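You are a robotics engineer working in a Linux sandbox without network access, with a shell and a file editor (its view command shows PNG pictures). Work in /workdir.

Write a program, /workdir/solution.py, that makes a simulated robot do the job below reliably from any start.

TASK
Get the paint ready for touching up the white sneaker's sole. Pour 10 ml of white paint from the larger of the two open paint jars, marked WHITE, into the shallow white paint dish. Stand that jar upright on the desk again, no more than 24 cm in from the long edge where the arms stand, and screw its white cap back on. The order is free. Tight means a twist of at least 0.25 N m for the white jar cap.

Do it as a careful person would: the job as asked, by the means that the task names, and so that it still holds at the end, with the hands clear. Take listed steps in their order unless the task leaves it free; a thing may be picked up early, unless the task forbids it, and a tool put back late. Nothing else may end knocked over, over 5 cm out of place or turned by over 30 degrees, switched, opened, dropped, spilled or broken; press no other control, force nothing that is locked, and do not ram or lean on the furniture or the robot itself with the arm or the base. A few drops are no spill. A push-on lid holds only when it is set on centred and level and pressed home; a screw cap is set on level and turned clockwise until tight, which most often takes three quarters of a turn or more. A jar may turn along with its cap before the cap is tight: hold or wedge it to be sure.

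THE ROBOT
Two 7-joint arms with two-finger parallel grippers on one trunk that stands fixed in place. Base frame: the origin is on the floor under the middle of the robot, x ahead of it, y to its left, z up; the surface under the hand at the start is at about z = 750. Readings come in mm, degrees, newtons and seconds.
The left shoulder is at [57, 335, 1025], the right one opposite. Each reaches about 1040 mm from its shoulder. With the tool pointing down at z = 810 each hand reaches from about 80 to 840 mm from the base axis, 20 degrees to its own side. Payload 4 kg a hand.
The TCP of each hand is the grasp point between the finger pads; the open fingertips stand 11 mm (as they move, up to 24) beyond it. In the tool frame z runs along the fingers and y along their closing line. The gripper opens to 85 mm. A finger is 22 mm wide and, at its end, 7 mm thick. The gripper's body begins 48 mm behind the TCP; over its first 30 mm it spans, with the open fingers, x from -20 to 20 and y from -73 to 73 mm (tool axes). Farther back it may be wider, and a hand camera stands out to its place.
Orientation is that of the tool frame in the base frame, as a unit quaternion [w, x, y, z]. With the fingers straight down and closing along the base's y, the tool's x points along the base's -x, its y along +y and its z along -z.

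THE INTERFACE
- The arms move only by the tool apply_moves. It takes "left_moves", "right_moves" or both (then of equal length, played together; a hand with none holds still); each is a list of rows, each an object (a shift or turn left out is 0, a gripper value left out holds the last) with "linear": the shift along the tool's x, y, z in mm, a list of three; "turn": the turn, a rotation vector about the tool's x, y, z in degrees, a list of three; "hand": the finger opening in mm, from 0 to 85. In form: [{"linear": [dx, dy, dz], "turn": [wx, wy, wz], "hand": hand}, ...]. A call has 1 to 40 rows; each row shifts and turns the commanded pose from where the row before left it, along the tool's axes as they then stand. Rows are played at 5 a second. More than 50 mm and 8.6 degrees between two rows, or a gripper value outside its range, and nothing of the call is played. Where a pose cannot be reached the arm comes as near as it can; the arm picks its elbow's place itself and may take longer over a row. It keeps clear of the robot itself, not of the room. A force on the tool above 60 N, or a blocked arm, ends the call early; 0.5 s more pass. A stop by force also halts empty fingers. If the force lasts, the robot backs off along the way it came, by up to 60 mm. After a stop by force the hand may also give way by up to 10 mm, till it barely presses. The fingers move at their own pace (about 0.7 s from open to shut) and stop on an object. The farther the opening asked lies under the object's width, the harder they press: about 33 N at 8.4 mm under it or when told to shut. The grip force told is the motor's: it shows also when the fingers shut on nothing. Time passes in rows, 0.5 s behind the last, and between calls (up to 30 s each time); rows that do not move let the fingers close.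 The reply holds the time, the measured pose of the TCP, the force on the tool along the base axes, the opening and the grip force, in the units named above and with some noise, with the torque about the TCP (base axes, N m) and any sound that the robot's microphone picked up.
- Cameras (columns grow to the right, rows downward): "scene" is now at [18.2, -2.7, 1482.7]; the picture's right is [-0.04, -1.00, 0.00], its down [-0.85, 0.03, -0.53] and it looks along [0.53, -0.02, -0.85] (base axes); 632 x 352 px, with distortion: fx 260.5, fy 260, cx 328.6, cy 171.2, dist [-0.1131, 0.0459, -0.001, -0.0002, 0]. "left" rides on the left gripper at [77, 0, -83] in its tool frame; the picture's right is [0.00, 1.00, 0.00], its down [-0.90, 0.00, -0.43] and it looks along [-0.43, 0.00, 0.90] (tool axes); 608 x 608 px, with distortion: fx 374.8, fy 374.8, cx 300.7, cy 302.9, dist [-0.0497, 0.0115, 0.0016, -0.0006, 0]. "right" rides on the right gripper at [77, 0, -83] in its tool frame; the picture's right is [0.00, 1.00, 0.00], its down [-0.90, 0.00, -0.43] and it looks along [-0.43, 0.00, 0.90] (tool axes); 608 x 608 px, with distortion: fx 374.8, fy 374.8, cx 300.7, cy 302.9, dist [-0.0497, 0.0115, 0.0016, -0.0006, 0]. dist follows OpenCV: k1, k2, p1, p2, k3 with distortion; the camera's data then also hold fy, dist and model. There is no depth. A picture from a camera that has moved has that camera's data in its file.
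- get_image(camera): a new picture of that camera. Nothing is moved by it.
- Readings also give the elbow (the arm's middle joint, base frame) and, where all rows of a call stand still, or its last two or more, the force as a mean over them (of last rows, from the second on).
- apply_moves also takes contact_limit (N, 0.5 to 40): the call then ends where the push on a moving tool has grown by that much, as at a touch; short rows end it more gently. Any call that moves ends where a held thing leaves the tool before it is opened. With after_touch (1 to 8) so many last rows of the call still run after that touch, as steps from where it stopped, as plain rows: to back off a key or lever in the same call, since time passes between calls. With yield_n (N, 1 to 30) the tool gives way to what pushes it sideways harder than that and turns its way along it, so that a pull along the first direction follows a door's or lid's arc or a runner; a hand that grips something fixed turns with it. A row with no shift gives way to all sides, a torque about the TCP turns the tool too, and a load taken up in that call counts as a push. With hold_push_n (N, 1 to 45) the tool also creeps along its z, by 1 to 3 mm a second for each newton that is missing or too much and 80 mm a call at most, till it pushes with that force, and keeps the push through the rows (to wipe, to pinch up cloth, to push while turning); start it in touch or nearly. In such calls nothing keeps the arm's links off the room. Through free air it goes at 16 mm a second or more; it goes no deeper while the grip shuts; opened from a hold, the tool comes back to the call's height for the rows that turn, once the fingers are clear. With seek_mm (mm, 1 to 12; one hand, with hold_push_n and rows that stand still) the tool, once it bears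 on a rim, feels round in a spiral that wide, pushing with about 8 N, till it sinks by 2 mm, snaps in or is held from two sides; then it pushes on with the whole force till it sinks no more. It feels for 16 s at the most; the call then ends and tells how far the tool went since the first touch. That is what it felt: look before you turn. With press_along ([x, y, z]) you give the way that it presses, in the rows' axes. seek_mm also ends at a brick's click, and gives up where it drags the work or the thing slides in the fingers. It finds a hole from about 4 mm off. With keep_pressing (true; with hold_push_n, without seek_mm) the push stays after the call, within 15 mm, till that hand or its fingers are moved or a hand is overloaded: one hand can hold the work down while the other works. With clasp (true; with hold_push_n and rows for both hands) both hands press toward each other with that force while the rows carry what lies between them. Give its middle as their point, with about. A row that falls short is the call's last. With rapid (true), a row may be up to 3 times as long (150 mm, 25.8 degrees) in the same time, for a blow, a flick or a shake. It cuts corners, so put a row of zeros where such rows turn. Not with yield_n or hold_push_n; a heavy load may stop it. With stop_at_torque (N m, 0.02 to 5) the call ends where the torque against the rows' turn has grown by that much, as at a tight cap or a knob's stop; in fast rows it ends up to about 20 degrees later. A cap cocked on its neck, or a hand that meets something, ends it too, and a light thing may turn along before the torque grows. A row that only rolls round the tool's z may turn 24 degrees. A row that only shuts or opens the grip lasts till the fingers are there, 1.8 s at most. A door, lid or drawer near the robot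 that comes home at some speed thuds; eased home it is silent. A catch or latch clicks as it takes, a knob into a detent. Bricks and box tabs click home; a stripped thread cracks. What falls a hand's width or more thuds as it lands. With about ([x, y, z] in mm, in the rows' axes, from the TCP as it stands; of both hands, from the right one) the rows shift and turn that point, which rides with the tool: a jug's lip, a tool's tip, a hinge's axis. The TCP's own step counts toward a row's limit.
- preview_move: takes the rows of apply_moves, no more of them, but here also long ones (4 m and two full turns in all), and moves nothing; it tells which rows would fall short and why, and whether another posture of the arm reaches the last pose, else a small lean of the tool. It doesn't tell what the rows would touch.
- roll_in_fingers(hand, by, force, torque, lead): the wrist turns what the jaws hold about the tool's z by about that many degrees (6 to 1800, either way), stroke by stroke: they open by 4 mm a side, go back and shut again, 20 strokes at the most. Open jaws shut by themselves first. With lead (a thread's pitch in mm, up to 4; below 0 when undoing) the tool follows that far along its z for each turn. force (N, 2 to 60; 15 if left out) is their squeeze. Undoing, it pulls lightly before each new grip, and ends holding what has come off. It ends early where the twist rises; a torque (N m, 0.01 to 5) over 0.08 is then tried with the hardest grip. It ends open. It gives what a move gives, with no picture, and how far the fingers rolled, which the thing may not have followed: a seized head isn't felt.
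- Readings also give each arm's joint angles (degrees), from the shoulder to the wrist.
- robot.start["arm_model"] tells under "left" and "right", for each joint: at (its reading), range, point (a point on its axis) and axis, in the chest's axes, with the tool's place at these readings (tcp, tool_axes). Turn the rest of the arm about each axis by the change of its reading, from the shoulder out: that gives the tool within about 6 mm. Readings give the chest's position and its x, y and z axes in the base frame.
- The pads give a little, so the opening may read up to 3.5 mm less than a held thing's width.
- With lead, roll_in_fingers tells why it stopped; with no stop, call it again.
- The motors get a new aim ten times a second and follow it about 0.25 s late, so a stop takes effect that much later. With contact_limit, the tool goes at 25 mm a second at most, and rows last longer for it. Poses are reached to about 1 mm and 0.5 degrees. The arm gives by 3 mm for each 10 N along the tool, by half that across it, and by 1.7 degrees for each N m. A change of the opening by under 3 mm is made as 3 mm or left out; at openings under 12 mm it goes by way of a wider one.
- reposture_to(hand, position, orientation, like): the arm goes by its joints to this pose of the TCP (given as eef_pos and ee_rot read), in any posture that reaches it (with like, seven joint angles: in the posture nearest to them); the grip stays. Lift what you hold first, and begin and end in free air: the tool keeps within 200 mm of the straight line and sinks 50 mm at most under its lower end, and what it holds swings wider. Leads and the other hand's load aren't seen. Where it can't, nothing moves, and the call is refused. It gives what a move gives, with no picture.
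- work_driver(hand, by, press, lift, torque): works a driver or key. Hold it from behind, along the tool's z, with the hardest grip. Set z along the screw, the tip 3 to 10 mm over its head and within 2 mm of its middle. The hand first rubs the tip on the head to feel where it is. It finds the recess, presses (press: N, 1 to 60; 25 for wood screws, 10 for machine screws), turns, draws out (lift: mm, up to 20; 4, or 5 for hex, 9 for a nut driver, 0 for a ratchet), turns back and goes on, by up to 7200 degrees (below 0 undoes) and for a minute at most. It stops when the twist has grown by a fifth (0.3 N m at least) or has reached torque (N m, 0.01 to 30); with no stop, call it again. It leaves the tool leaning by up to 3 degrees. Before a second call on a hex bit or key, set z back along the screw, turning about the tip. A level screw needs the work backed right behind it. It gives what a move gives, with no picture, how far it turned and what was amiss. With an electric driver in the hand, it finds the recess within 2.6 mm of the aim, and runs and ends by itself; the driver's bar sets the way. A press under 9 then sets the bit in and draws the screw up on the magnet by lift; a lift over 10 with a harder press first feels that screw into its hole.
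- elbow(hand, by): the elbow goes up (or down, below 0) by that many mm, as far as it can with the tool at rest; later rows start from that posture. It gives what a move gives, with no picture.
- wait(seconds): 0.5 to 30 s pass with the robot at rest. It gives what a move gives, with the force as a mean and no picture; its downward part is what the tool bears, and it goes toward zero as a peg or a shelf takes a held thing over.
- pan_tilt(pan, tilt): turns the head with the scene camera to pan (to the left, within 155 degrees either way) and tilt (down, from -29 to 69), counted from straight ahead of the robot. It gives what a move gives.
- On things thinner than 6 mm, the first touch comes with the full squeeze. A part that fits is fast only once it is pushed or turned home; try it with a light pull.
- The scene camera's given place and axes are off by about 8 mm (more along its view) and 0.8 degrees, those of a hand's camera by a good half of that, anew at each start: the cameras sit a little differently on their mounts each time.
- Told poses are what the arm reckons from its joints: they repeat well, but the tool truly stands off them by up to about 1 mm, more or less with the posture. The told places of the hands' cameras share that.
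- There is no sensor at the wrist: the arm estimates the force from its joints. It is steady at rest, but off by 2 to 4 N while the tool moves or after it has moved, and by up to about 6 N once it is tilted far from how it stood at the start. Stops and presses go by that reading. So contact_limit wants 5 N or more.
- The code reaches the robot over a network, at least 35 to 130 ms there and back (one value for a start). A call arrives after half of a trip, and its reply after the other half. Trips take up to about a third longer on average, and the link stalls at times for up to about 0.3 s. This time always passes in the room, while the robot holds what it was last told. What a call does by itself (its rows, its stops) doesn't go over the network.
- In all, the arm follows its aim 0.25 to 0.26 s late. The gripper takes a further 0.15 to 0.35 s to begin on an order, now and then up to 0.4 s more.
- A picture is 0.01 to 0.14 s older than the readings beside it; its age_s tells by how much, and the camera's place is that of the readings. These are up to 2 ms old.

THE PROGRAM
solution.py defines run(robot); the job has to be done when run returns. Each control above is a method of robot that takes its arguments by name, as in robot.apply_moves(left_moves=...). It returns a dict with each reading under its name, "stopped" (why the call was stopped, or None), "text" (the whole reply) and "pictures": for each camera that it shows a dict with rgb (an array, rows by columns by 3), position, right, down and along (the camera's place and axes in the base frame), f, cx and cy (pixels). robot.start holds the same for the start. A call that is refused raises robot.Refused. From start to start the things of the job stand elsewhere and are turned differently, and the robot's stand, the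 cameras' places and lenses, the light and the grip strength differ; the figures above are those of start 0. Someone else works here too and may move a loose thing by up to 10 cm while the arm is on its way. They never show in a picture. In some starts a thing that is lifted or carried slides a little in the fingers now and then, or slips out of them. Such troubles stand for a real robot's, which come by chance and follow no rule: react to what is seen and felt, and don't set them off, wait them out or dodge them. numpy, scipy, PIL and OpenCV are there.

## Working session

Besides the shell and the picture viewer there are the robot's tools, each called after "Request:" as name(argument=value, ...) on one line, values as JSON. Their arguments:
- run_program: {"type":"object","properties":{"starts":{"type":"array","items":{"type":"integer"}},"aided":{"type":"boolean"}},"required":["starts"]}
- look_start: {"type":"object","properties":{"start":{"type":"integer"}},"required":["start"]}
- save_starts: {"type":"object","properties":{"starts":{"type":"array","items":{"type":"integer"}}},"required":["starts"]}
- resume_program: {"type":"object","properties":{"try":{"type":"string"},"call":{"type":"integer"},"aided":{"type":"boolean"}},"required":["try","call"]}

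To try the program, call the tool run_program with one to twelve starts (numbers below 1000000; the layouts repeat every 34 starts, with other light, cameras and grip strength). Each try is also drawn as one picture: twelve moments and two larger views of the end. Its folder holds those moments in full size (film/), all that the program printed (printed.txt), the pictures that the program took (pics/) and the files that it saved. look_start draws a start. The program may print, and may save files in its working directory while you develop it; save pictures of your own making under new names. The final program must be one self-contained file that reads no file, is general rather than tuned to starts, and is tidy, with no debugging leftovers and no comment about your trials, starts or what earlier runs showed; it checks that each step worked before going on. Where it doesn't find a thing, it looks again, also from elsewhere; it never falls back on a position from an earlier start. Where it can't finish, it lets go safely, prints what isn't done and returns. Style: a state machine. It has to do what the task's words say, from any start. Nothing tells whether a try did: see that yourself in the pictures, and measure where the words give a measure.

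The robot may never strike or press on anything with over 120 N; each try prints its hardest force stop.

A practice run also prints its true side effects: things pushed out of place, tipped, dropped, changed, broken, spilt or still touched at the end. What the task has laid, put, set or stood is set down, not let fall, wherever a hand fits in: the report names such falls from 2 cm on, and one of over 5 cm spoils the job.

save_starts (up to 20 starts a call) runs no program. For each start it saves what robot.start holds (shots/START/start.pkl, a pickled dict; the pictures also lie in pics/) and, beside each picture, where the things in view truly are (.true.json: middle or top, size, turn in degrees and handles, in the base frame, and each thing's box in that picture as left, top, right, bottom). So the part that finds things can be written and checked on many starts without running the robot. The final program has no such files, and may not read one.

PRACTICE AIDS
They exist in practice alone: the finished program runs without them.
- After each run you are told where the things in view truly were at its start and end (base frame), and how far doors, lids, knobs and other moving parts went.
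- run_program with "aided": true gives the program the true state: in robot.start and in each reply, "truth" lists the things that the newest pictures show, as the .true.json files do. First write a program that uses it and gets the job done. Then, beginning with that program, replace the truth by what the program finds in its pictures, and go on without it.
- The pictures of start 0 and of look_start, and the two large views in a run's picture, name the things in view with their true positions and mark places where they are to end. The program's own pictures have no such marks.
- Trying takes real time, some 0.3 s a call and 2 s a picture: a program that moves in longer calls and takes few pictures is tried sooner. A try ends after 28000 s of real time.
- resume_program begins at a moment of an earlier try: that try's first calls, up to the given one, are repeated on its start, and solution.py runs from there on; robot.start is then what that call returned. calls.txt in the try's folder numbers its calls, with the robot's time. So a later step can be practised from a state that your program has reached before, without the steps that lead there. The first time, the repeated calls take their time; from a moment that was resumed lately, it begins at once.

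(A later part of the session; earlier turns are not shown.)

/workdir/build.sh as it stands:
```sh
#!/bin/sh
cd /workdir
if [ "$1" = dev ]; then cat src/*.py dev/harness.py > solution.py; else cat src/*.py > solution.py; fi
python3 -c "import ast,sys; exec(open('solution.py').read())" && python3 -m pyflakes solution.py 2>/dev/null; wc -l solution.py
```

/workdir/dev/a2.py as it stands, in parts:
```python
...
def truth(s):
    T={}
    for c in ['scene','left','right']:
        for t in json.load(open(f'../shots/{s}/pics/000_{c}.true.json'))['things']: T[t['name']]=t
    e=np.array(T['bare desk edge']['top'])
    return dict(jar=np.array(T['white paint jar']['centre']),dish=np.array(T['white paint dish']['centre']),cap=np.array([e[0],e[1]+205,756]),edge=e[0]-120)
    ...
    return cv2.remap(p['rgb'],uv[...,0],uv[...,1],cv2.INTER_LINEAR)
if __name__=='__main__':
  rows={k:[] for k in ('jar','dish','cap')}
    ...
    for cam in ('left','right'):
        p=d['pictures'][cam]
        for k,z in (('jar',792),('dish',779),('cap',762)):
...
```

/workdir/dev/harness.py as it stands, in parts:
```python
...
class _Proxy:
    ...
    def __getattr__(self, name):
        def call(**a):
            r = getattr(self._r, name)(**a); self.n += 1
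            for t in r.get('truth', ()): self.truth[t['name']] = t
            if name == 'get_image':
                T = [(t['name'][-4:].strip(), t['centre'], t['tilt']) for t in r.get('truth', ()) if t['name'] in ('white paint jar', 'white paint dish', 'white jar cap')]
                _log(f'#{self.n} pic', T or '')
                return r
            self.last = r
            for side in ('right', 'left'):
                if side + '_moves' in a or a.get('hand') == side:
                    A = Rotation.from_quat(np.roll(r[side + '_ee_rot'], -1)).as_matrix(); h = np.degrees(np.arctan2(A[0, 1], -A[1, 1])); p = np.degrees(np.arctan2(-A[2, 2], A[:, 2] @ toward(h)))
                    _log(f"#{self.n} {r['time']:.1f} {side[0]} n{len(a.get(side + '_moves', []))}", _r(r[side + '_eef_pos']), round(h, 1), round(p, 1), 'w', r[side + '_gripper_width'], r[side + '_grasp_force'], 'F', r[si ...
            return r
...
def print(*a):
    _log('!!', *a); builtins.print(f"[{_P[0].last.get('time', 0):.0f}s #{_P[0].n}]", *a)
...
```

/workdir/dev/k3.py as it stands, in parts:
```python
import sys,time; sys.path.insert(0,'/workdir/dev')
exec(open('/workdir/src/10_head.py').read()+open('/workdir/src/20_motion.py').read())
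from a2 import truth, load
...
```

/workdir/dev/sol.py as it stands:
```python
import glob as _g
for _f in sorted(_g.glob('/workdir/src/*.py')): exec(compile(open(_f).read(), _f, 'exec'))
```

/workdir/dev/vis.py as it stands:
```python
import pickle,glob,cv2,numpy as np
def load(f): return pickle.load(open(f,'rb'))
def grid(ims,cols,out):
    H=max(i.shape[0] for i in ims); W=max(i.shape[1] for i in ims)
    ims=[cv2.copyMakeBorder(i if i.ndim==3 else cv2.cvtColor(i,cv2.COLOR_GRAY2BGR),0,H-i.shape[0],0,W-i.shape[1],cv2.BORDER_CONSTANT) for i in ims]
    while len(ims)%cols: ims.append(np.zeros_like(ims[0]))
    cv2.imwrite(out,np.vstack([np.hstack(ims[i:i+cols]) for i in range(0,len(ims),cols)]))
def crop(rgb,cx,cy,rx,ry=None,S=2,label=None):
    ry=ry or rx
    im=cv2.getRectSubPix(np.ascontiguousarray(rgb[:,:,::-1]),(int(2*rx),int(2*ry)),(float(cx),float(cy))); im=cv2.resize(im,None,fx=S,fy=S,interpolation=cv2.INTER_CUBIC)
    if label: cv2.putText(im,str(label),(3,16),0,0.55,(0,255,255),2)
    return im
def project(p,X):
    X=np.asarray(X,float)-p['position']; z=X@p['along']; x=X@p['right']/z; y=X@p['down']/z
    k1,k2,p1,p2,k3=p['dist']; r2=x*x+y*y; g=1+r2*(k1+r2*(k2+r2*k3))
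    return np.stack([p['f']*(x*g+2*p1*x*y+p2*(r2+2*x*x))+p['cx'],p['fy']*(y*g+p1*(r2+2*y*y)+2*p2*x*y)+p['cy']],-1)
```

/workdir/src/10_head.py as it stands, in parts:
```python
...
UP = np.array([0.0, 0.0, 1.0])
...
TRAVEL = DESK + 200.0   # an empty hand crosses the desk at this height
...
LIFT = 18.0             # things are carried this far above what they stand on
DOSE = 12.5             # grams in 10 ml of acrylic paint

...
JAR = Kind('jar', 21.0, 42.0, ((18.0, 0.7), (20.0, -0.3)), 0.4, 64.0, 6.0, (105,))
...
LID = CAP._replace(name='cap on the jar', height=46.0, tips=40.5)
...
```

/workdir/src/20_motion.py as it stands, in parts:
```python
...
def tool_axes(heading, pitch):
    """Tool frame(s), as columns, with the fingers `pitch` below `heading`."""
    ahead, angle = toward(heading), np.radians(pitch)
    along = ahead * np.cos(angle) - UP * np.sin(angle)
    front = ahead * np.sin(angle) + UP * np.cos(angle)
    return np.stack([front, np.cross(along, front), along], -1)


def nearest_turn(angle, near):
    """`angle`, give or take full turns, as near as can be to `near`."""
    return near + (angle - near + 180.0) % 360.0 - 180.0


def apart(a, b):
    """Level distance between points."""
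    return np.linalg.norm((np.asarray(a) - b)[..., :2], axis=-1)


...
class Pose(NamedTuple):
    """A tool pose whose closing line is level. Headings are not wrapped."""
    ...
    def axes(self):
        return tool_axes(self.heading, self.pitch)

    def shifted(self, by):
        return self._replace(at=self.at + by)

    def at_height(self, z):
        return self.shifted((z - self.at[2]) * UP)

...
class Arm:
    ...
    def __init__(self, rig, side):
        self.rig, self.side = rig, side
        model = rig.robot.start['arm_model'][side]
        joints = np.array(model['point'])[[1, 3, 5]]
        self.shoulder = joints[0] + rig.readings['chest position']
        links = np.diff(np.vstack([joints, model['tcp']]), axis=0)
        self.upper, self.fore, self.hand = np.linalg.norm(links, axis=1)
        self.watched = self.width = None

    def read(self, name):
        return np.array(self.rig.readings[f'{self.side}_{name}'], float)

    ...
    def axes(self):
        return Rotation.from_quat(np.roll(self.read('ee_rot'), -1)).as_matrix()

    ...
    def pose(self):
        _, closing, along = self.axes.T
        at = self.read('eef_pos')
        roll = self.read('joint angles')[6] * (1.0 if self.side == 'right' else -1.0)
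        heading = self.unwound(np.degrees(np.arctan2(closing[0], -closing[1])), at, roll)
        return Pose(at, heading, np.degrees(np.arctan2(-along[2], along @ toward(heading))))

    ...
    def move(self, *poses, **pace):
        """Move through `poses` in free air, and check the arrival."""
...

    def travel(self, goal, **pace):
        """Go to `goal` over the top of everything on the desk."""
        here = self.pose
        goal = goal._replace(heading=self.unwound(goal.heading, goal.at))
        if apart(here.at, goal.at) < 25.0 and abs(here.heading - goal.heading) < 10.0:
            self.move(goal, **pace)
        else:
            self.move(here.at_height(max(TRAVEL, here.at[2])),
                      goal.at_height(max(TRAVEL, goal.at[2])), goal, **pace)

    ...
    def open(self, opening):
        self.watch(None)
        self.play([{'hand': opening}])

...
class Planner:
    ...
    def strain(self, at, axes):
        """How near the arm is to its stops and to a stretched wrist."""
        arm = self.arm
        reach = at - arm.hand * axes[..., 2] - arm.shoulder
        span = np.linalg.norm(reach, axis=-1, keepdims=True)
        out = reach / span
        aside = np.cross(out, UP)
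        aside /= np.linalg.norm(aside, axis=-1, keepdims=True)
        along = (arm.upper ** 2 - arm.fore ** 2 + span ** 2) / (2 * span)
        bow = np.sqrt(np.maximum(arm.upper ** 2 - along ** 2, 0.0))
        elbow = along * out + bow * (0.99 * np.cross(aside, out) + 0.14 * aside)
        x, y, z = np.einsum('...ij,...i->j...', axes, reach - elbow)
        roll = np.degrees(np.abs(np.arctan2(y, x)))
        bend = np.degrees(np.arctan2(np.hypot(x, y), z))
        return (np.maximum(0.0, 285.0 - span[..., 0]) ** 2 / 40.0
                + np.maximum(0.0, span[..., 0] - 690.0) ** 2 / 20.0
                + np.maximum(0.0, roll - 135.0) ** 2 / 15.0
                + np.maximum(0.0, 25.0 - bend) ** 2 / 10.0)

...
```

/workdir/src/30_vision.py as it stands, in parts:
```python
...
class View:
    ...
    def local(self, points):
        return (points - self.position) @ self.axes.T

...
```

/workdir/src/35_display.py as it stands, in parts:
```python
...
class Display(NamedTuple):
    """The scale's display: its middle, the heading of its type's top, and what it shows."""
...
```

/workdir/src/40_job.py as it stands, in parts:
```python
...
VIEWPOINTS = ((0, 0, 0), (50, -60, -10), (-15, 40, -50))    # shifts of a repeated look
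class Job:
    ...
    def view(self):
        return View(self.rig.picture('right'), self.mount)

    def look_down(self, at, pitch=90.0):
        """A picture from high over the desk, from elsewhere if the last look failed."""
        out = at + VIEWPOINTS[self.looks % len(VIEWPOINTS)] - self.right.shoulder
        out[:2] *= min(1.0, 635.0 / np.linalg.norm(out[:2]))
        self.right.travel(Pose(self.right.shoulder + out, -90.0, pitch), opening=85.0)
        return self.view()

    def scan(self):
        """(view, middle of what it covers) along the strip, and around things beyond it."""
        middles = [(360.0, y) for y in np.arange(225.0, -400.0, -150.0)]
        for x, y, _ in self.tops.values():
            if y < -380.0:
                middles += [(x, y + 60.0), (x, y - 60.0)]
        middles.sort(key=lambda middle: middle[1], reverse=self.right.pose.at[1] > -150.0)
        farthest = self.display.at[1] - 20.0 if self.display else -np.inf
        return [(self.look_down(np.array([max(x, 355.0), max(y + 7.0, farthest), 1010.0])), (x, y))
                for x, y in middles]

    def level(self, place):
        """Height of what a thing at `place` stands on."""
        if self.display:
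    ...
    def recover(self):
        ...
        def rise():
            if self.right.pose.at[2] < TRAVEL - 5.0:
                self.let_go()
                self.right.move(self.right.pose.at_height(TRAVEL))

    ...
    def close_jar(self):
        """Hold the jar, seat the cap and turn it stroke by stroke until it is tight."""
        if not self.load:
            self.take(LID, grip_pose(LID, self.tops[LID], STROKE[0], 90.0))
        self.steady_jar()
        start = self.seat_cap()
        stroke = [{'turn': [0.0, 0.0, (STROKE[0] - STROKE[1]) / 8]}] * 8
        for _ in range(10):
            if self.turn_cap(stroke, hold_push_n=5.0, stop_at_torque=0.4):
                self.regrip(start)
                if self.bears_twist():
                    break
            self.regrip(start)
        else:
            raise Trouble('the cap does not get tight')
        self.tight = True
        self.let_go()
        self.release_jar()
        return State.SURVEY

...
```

```bash
cd /workdir/dev && cat > mock.py <<'E'
import sys, pickle, glob, time
import numpy as np
from a2 import truth
G={}
for f in sorted(glob.glob('/workdir/src/*.py')): exec(compile(open(f).read(), f, 'exec'), G)
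globals().update({k:v for k,v in G.items() if not k.startswith('__') and k!='run'})
class Mock:
    class Refused(Exception): pass
    def __init__(s, n, p=0.0, seed=0):
        T=truth(n); s.edge=T['edge']; s.yd=T['cap'][1]-205; s.rng=np.random.default_rng(seed); s.p=p
        s.th={'jar':np.array([*T['jar'][:2],792.]),'dish':np.array([*T['dish'][:2],779.]),'cap':np.array([*T['cap'][:2],762.])}; s.home=s.th['dish'].copy()
        s.start=pickle.load(open(f'../shots/{n}/start.pkl','rb')); s.t=0; s.pics=0
        s.at={k:np.array(s.start[k+'_eef_pos']) for k in ('left','right')}; s.A={k:tool_axes(180,90) for k in s.at}; s.h={'left':-180.,'right':180.}; s.w={k:85. for k in s.at}; s.f={k:0 for k in s.at}
        s.held=None; s.poured=0; s.turn=0; s.warn=set(); s.dishturn=0; s.span=[999,0]; s.j7=[0,0]
    def reply(s, stopped=None):
        r={'stopped':stopped,'time':s.t,'chest position':[0,0,1025]}
        for k in s.at:
            az=np.degrees(np.arctan2(s.at[k][1]-(335 if k=='left' else -335),s.at[k][0]-60))
            r.update({k+'_eef_pos':s.at[k],k+'_ee_rot':np.roll(Rotation.from_matrix(s.A[k]).as_quat(),1),k+'_gripper_width':s.w[k],k+'_grasp_force':s.f[k],k+'_joint angles':[0]*6+[(s.h[k]-az)*(1 if k=='right' else -1)],k+'_ft_torque':[0,0,0.8*(s.turn>275)]})
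        return r
    def reposture_to(s,hand,position,orientation,like):
        s.at[hand]=np.array(position); s.A[hand]=Rotation.from_quat(np.roll(orientation,-1)).as_matrix(); s.h[hand]=np.degrees(np.arctan2(s.A[hand][0,1],-s.A[hand][1,1])); s.t+=3; return s.reply()
    def get_image(s,camera):
        s.pics+=1; A=s.A['right']
        return {'pictures':{'right':dict(position=s.at['right']+A@[77,0,-83],right=A@[0,1,0],down=A@[-.904,0,-.428],along=A@[-.428,0,.904])}}
    def level(s,p): return 768 if abs(p[0]-s.edge-380)<110 and abs(p[1]-s.yd+675)<85 else 750
    def release(s):
        n=s.held; s.held=None
        if n is None: return
        H={'jar':42,'dish':29,'cap':12}[n]; z=s.level(s.th[n])+H
        if n=='cap' and apart(s.th[n],s.th['jar'])<5: z=796
        if s.th[n][2]-z>20: s.warn.add(f'fall {n} {s.th[n][2]-z:.0f}')
        s.th[n][2]=z
    def apply_moves(s,left_moves=None,right_moves=None,**o):
        k='left' if left_moves else 'right'; rows=left_moves or right_moves; assert 1<=len(rows)<=40; s.t+=0.6
        for r in rows:
            s.t+=0.2; L=np.array(r.get('linear',[0,0,0.])); W=np.array(r.get('turn',[0,0,0.])); assert np.linalg.norm(L)<=50 and np.linalg.norm(W)<=8.6,(L,W)
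            s.at[k]=s.at[k]+s.A[k]@L; s.A[k]=s.A[k]@Rotation.from_rotvec(W,degrees=True).as_matrix(); h=nearest_turn(np.degrees(np.arctan2(s.A[k][0,1],-s.A[k][1,1])),s.h[k]); d=h-s.h[k]; s.h[k]=h
            if k=='right':
                sp=np.linalg.norm(s.at[k]-309.5*s.A[k][:,2]-[60,-335,1025]); s.span=[min(s.span[0],sp),max(s.span[1],sp)]
                j=h-np.degrees(np.arctan2(s.at[k][1]+335,s.at[k][0]-60)); s.j7=[min(s.j7[0],j),max(s.j7[1],j)]
                if s.held:
                    s.th[s.held]=s.at[k]+s.A[k]@s.inside
                    if s.held=='dish': s.dishturn+=d
                    if s.held=='cap' and apart(s.th['cap'],s.th['jar'])<3 and s.th['cap'][2]<799:
                        s.turn-=d
                        if s.turn>260 and 'stop_at_torque' in o: return s.reply('torque')
                    if s.held=='jar':
                        tilt=np.degrees(np.arccos(np.clip((s.A[k]@s.up)[2],-1,1))); s.poured+=max(0,0.85*(tilt-46)-s.poured)*0.08
                    for n,p in s.th.items():
                        R={'jar':21,'dish':36,'cap':22}
                        if n!=s.held and apart(p,s.th[s.held])<R[n]+R[s.held]+5 and s.th[s.held][2]-{'jar':42,'dish':29,'cap':12}[s.held]<p[2] and {n,s.held}!={'cap','jar'} and s.level(p)==750: s.warn.add(f'hit {n}')
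                    if np.linalg.norm(L)>8 and s.rng.random()<s.p:
                        if s.rng.random()<0.3 and s.th[s.held][2]<815: s.release(); s.w[k]=0; return s.reply('left')
                        s.w[k]-=1
            if 'hand' in r:
                if r['hand']>0:
                    s.w[k]=r['hand']; s.f[k]=0
                    if k=='right': s.release()
                else:
                    s.w[k]=0; s.f[k]=28
                    for n,p in s.th.items():
                        if apart(p,s.at[k])<15 and (k=='right' or n=='jar') and s.at[k][2]-p[2]<20:
                            s.w[k]={'jar':41,'dish':71,'cap':43.5}[n]
                            if k=='right': s.held=n; s.inside=s.A[k].T@(p-s.at[k]); s.up=s.A[k].T@UP
        return s.reply()
def go(n,p=0.0,seed=0,quiet=True):
    m=Mock(n,p,seed)
    def spot(view,kind,c,half,level=750.):
        t=m.th['cap' if kind is LID else kind.name]
        if kind is JAR and apart(t,m.th['cap'])<5: return None
        l=view.local(t)
        if abs(t[2]-level-kind.height)<4 and np.all(np.abs(t[:2]-c[:2])<=half) and np.all(np.abs(l[:2])<0.8*l[2]-kind.radius): return 0.9,t.copy()
    G.update(spot=spot,fit_rim=lambda v,k,t,*a:t,find_edge=lambda v:m.edge,calibrate=lambda s,h:(np.zeros(6),s[-1][1],0.3),
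      read_display=lambda v,near,half,hs: Display(np.array([m.edge+294,m.yd-675,768.]),0,int(round(18+m.poured))) if abs(near[1]-m.yd+675)<half[1] else None)
    out=[]; G['print']=lambda *a: out.append(' '.join(a))
    t0=time.time(); G['run'](m)
    print(n,f'sim {m.t:.0f}s pics {m.pics} cpu {time.time()-t0:.1f} poured {m.poured:.1f} jar',np.round(m.th['jar'][:2]-[m.edge,0]),'dish off',round(apart(m.th['dish'],m.home)),round(nearest_turn(m.dishturn,0)),'cap',round(m.turn),'span',np.round(m.span),'j7',np.round(m.j7),m.warn or '',len(out)-1,out[-1][:12] if quiet else out)
if __name__=='__main__':
    p=float(sys.argv[1])
    for n in map(int,sys.argv[2:]) if len(sys.argv)>2 else range(34): go(n,p,n,len(sys.argv)<=2)
E
python3 mock.py 0 0 2>&1 | tail -8 && python3 mock.py 0 2>&1 | tail -40
```

```text
0 sim 263s pics 72 cpu 0.4 poured 11.9 jar [110.  70.] dish off 0 0 cap 278 span [338. 700.] j7 [-171.   87.]  0 ['Done: 12 g of paint are in the dish, and the jar is shut tight.']
0 sim 263s pics 72 cpu 0.4 poured 11.9 jar [110.  70.] dish off 0 0 cap 278 span [338. 700.] j7 [-171.   87.]  0 Done: 12 g o
1 sim 271s pics 72 cpu 0.4 poured 11.9 jar [ 70. 220.] dish off 0 0 cap 278 span [315. 699.] j7 [-186.  134.]  0 Done: 12 g o
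2 sim 277s pics 72 cpu 0.4 poured 11.9 jar [ 70. 220.] dish off 0 0 cap 278 span [306. 716.] j7 [-186.  113.]  0 Done: 12 g o
3 sim 264s pics 76 cpu 0.4 poured 11.9 jar [ 70. 170.] dish off 0 0 cap 278 span [300. 701.] j7 [-184.   41.]  0 Done: 12 g o
4 sim 279s pics 72 cpu 0.4 poured 11.9 jar [ 70. 170.] dish off 0 0 cap 278 span [320. 717.] j7 [-184.  133.]  0 Done: 12 g o
5 sim 270s pics 72 cpu 0.4 poured 11.9 jar [ 70. 220.] dish off 0 0 cap 278 span [288. 716.] j7 [-186.   89.]  0 Done: 12 g o
6 sim 272s pics 72 cpu 0.5 poured 11.9 jar [ 70. 170.] dish off 0 0 cap 278 span [288. 735.] j7 [-184.   86.]  0 Done: 12 g o
7 sim 261s pics 72 cpu 0.4 poured 11.9 jar [ 70. 220.] dish off 0 0 cap 278 span [297. 746.] j7 [-186.   85.]  0 Done: 12 g o
8 sim 274s pics 72 cpu 0.4 poured 11.9 jar [ 70. 220.] dish off 0 0 cap 278 span [300. 717.] j7 [-186.  124.]  0 Done: 12 g o
9 sim 264s pics 72 cpu 0.5 poured 11.9 jar [ 70. 170.] dish off 0 0 cap 278 span [277. 736.] j7 [-184.   86.]  0 Done: 12 g o
10 sim 265s pics 72 cpu 0.5 poured 11.9 jar [ 70. 220.] dish off 0 0 cap 278 span [308. 699.] j7 [-186.  103.]  0 Done: 12 g o
11 sim 267s pics 72 cpu 0.5 poured 11.9 jar [ 70. 170.] dish off 0 0 cap 278 span [305. 725.] j7 [-184.   79.]  0 Done: 12 g o
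12 sim 274s pics 72 cpu 0.4 poured 11.9 jar [ 70. 170.] dish off 0 0 cap 278 span [318. 727.] j7 [-180.  122.]  0 Done: 12 g o
13 sim 259s pics 72 cpu 0.4 poured 11.9 jar [110.  70.] dish off 0 0 cap 278 span [288. 701.] j7 [-175.   78.]  0 Done: 12 g o
14 sim 280s pics 72 cpu 0.4 poured 11.9 jar [ 70. 220.] dish off 0 0 cap 278 span [303. 702.] j7 [-186.  128.]  0 Done: 12 g o
15 sim 274s pics 72 cpu 0.5 poured 11.9 jar [ 70. 170.] dish off 0 0 cap 278 span [318. 727.] j7 [-180.  122.]  0 Done: 12 g o
16 sim 266s pics 72 cpu 0.4 poured 11.9 jar [110.  70.] dish off 0 0 cap 278 span [290. 702.] j7 [-175.   89.]  0 Done: 12 g o
17 sim 276s pics 72 cpu 0.4 poured 11.9 jar [110.  70.] dish off 0 0 cap 278 span [306. 701.] j7 [-175.  109.]  0 Done: 12 g o
18 sim 269s pics 72 cpu 0.4 poured 11.9 jar [ 70. 170.] dish off 0 0 cap 278 span [300. 736.] j7 [-184.  116.]  0 Done: 12 g o
19 sim 253s pics 72 cpu 0.4 poured 11.9 jar [ 70. 220.] dish off 0 0 cap 278 span [286. 701.] j7 [-186.   33.]  0 Done: 12 g o
20 sim 267s pics 72 cpu 0.5 poured 11.9 jar [ 70. 170.] dish off 0 0 cap 278 span [292. 711.] j7 [-180.   97.]  0 Done: 12 g o
21 sim 273s pics 72 cpu 0.4 poured 11.9 jar [110.  70.] dish off 0 0 cap 278 span [294. 707.] j7 [-175.  116.]  0 Done: 12 g o
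22 sim 265s pics 72 cpu 0.5 poured 11.9 jar [ 70. 220.] dish off 0 0 cap 278 span [337. 700.] j7 [-182.   83.]  0 Done: 12 g o
23 sim 276s pics 72 cpu 0.5 poured 11.9 jar [ 70. 170.] dish off 0 0 cap 278 span [285. 717.] j7 [-184.  138.]  0 Done: 12 g o
24 sim 265s pics 72 cpu 0.5 poured 11.9 jar [ 70. 170.] dish off 0 0 cap 278 span [283. 709.] j7 [-184.  115.]  0 Done: 12 g o
25 sim 261s pics 72 cpu 0.5 poured 11.9 jar [ 70. 170.] dish off 0 0 cap 278 span [298. 709.] j7 [-184.   54.]  0 Done: 12 g o
26 sim 257s pics 72 cpu 0.5 poured 11.9 jar [ 70. 220.] dish off 0 0 cap 278 span [337. 721.] j7 [-182.   37.]  0 Done: 12 g o
27 sim 262s pics 72 cpu 0.4 poured 11.9 jar [110.  70.] dish off 0 0 cap 278 span [296. 702.] j7 [-175.   31.]  0 Done: 12 g o
28 sim 262s pics 72 cpu 0.4 poured 11.9 jar [ 70. 220.] dish off 0 0 cap 278 span [300. 723.] j7 [-186.   82.]  0 Done: 12 g o
29 sim 281s pics 72 cpu 0.5 poured 11.9 jar [ 70. 170.] dish off 0 0 cap 278 span [303. 717.] j7 [-184.  128.]  0 Done: 12 g o
30 sim 264s pics 72 cpu 0.4 poured 11.9 jar [ 70. 170.] dish off 0 0 cap 278 span [277. 736.] j7 [-184.   86.]  0 Done: 12 g o
31 sim 262s pics 72 cpu 0.4 poured 11.9 jar [ 70. 220.] dish off 0 0 cap 278 span [309. 699.] j7 [-186.   87.]  0 Done: 12 g o
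32 sim 264s pics 72 cpu 0.4 poured 11.9 jar [110.  70.] dish off 0 0 cap 278 span [285. 701.] j7 [-175.  106.]  0 Done: 12 g o
33 sim 260s pics 72 cpu 0.4 poured 11.9 jar [110.  70.] dish off 0 0 cap 278 span [292. 730.] j7 [-171.   73.]  0 Done: 12 g o
```

```bash
cd /workdir && python3 - <<'E'
s=open('/workdir/src/20_motion.py').read()
def rep(a,b):
    global s
    assert s.count(a)==1,(s.count(a),a)
    s=s.replace(a,b)
rep('''    def travel(self, goal, **pace):''','''    def within_reach(self, pose):
        """`pose`, drawn toward the shoulder if the arm would have to stretch for it."""
        wrist = pose.at - self.hand * pose.axes[:, 2] - self.shoulder
        most = np.sqrt(SPAN ** 2 - wrist[2] ** 2)
        return pose.shifted(wrist * (1.0, 1.0, 0.0) * min(0.0, most / apart(wrist, 0.0) - 1.0))

    def travel(self, goal, **pace):''')
rep('''            self.move(here.at_height(max(TRAVEL, here.at[2])),
                      goal.at_height(max(TRAVEL, goal.at[2])), goal, **pace)''','''            self.move(*(self.within_reach(end.at_height(max(TRAVEL, end.at[2])))
                        for end in (here, goal)), goal, **pace)''')
rep("span[..., 0] - 690.0) ** 2 / 20.0","span[..., 0] + 20.0 - SPAN) ** 2 / 20.0")
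open('/workdir/src/20_motion.py','w').write(s)
s=open('/workdir/src/10_head.py').read()
rep("DOSE = 12.5 ","SPAN = 705.0            # the wrist stays this near to the shoulder\nDOSE = 12.5 ")
open('/workdir/src/10_head.py','w').write(s)
s=open('/workdir/src/40_job.py').read()
rep('''        out = at + VIEWPOINTS[self.looks % len(VIEWPOINTS)] - self.right.shoulder
        out[:2] *= min(1.0, 635.0 / np.linalg.norm(out[:2]))
        self.right.travel(Pose(self.right.shoulder + out, -90.0, pitch), opening=85.0)
''','''        pose = Pose(at + VIEWPOINTS[self.looks % len(VIEWPOINTS)], -90.0, pitch)
        self.right.travel(self.right.within_reach(pose), opening=85.0)
''')
rep("self.right.move(self.right.pose.at_height(TRAVEL))","self.right.move(self.right.within_reach(self.right.pose.at_height(TRAVEL)))")
open('/workdir/src/40_job.py','w').write(s)
E
cd dev; sed -i 's/s.span=\[min(s.span\[0\],sp),max(s.span\[1\],sp)\]/s.span=[min(s.span[0],sp),max(s.span[1],sp)]; sp>722 and s.warn.add(f"far {np.round(s.at[k],-1)} {round(s.h[k],-1)} {s.held}")/' mock.py; python3 mock.py 0 2>&1 | awk '/far/' | cut -c1-330 | cut -d' ' -f1,17-; echo; python3 mock.py 0.02 2>&1 | cut -c1-200 | sed 's/span.*j7 \[[^]]*\]//' | cut -c1-170
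```

```text
7 0 cap 278 span [297. 736.] j7 [-186.   85.] {'far [ 570. -710.  980.] -20.0 None', 'far [ 570. -720.  990.] -50.0 None', 'far [ 570. -710.  980.] -30.0 None', 'far [ 570. -720.  980.] -40.0 None', 'far [ 570. -720.  990.] -40.0 None', 'far [ 570. -710.  970.] -10.
9 0 cap 278 span [277. 722.] j7 [-184.   86.] {'far [ 560. -750.  970.] -10.0 None'} 0 Done: 12 g o
11 0 cap 278 span [305. 727.] j7 [-184.   79.] {'far [390. 200. 970.] 50.0 None', 'far [390. 200. 970.] 40.0 None', 'far [400. 200. 970.] 70.0 None', 'far [400. 190. 960.] 80.0 None', 'far [390. 200. 970.] 70.0 None', 'far [390. 200. 970.] 60.0 None'} 0 Done: 12 g o
12 0 cap 278 span [318. 726.] j7 [-180.  122.] {'far [ 590. -740.  980.] -120.0 None', 'far [ 580. -740.  990.] -110.0 None', 'far [ 600. -740.  970.] -130.0 None'} 0 Done: 12 g o
15 0 cap 278 span [318. 727.] j7 [-180.  122.] {'far [ 590. -740.  980.] -120.0 None', 'far [ 580. -740.  990.] -110.0 None', 'far [ 600. -740.  970.] -130.0 None'} 0 Done: 12 g o
18 0 cap 278 span [293. 722.] j7 [-184.  122.] {'far [ 560. -760.  980.] -110.0 None'} 0 Done: 12 g o

0 sim 329s pics 88 cpu 0.5 poured 11.9 jar [110.  70.] dish off 0 0 cap 278   3 Done: 12 g o
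1 sim 386s pics 99 cpu 0.6 poured 11.9 jar [ 70. 220.] dish off 0 0 cap 278   3 Done: 12 g o
2 sim 388s pics 98 cpu 0.5 poured 11.9 jar [ 70. 220.] dish off 0 0 cap 278   4 Done: 12 g o
3 sim 357s pics 102 cpu 0.5 poured 11.9 jar [ 70. 170.] dish off 0 0 cap 278   3 Done: 12 g o
4 sim 305s pics 80 cpu 0.5 poured 11.9 jar [ 70. 170.] dish off 0 0 cap 278   1 Done: 12 g o
5 sim 393s pics 108 cpu 0.6 poured 11.9 jar [ 70. 220.] dish off 0 0 cap 278   4 Done: 12 g o
6 sim 371s pics 94 cpu 0.6 poured 11.9 jar [ 70. 170.] dish off 0 0 cap 278   3 Done: 12 g o
7 sim 410s pics 112 cpu 0.6 poured 11.9 jar [ 70. 220.] dish off 0 0 cap 278  {'far [ 570. -700.  960.] 0.0 None', 'far [ 570. -700.  970.] -10.0 None', 'far [ 570. -7
8 sim 319s pics 210 cpu 0.3 poured 0.0 jar [198. -10.] dish off 370 -90 cap 0   40 Not done: po
9 sim 370s pics 100 cpu 0.5 poured 11.9 jar [ 70. 170.] dish off 0 0 cap 278  {'far [ 560. -750.  970.] -10.0 None'} 3 Done: 12 g o
10 sim 523s pics 317 cpu 0.5 poured 11.9 jar [ 110. -536.] dish off 712 0 cap 0   39 Not done: pu
11 sim 490s pics 290 cpu 0.5 poured 0.0 jar [ 150. -678.] dish off 717 0 cap 0  {'far [390. 200. 970.] 70.0 None', 'far [400. 200. 970.] 70.0 None', 'far [390. 200. 97
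12 sim 469s pics 125 cpu 0.8 poured 11.9 jar [110.  70.] dish off 0 5 cap 278  {'fall cap 48'} 6 Done: 12 g o
13 sim 398s pics 109 cpu 0.6 poured 11.9 jar [130. 220.] dish off 0 0 cap 278   4 Done: 12 g o
14 sim 483s pics 124 cpu 0.7 poured 11.9 jar [130. 220.] dish off 0 0 cap 278  {'fall cap 48'} 5 Done: 12 g o
15 sim 328s pics 88 cpu 0.6 poured 11.9 jar [ 70. 170.] dish off 0 5 cap 278   3 Done: 12 g o
16 sim 294s pics 80 cpu 0.4 poured 11.9 jar [110.  70.] dish off 0 0 cap 278   1 Done: 12 g o
17 sim 454s pics 118 cpu 0.7 poured 11.9 jar [110.  70.] dish off 0 3 cap 278   7 Done: 12 g o
18 sim 475s pics 289 cpu 0.4 poured 0.0 jar [ 120. -141.] dish off 502 90 cap 0   40 Not done: po
19 sim 290s pics 82 cpu 0.4 poured 11.9 jar [ 70. 220.] dish off 0 0 cap 278   2 Done: 12 g o
20 sim 333s pics 90 cpu 0.5 poured 11.9 jar [ 70. 170.] dish off 0 0 cap 278   2 Done: 12 g o
21 sim 319s pics 210 cpu 0.3 poured 0.0 jar [220.  49.] dish off 381 -105 cap 0  {'fall dish 36'} 40 Not done: po
22 sim 265s pics 72 cpu 0.4 poured 11.9 jar [ 70. 220.] dish off 0 0 cap 278   0 Done: 12 g o
23 sim 378s pics 94 cpu 0.6 poured 11.9 jar [ 70. 170.] dish off 0 0 cap 278   3 Done: 12 g o
24 sim 265s pics 72 cpu 0.4 poured 11.9 jar [ 70. 170.] dish off 0 0 cap 278   0 Done: 12 g o
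25 sim 566s pics 316 cpu 0.7 poured 11.9 jar [ 140. -747.] dish off 657 -34 cap 0   39 Not done: pu
26 sim 326s pics 92 cpu 0.5 poured 11.9 jar [ 70. 220.] dish off 0 0 cap 278   2 Done: 12 g o
27 sim 417s pics 114 cpu 0.7 poured 11.9 jar [110.  70.] dish off 0 2 cap 278   6 Done: 12 g o
28 sim 316s pics 210 cpu 0.3 poured 0.0 jar [ 43. -74.] dish off 526 -15 cap 0  {'fall dish 25'} 40 Not done: po
29 sim 570s pics 318 cpu 0.6 poured 11.9 jar [ 70. 170.] dish off 394 -75 cap 0   38 Not done: pu
30 sim 291s pics 78 cpu 0.5 poured 11.9 jar [ 70. 170.] dish off 0 0 cap 278   1 Done: 12 g o
31 sim 348s pics 96 cpu 0.6 poured 11.9 jar [ 70. 220.] dish off 0 0 cap 278   4 Done: 12 g o
32 sim 334s pics 90 cpu 0.5 poured 11.9 jar [110.  70.] dish off 0 0 cap 278   2 Done: 12 g o
33 sim 362s pics 96 cpu 0.5 poured 11.9 jar [110.  70.] dish off 0 0 cap 278   4 Done: 12 g o
```

```bash
cd /workdir && python3 - <<'E'
s=open('/workdir/src/40_job.py').read()
def rep(a,b):
    global s
    assert s.count(a)==1,(s.count(a),a)
    s=s.replace(a,b)
a=s.index('    def scan('); b=s.index('    def level(')
s=s[:a]+'''    def scan(self):
        """(view, middle of what it covers) along the strip, and of the scale once it is known."""
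        if self.display:
            platform = self.display.at + 85.0 * self.display.axes[0]
            middles = [(self.plan.edge + 140.0, y) for y in np.linspace(225.0, platform[1] + 50.0, 7)]
            middles.append((platform[0], platform[1] + 20.0))
        else:
            middles = [(360.0, y) for y in np.linspace(225.0, -375.0, 5)]
        if self.right.pose.at[1] < -200.0:
            middles.reverse()
        return [(self.look_down(np.array([x, y + 7.0, 1010.0])), (x, y)) for x, y in middles]

'''+s[b:]
open('/workdir/src/40_job.py','w').write(s)
E
cd dev; sed -i 's/sp>722 and/sp>740 and/' mock.py; python3 mock.py 0.02 2>&1 | cut -c1-200 | sed 's/span.*j7 \[[^]]*\]//' | cut -c1-170 | grep -E 'Not|\{|Error|File'; cd ..; ./build.sh dev
```

```text
12 sim 501s pics 147 cpu 0.8 poured 11.9 jar [110.  70.] dish off 0 5 cap 278  {'fall cap 48'} 6 Done: 12 g o
14 sim 526s pics 148 cpu 0.8 poured 11.9 jar [130. 220.] dish off 0 0 cap 278  {'fall cap 48'} 5 Done: 12 g o
21 sim 507s pics 146 cpu 0.7 poured 11.9 jar [110.  70.] dish off 0 0 cap 278  {'fall dish 36'} 8 Done: 12 g o
28 sim 311s pics 92 cpu 0.5 poured 11.9 jar [ 70. 220.] dish off 0 0 cap 278  {'fall dish 25'} 1 Done: 12 g o
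1158 solution.py
```

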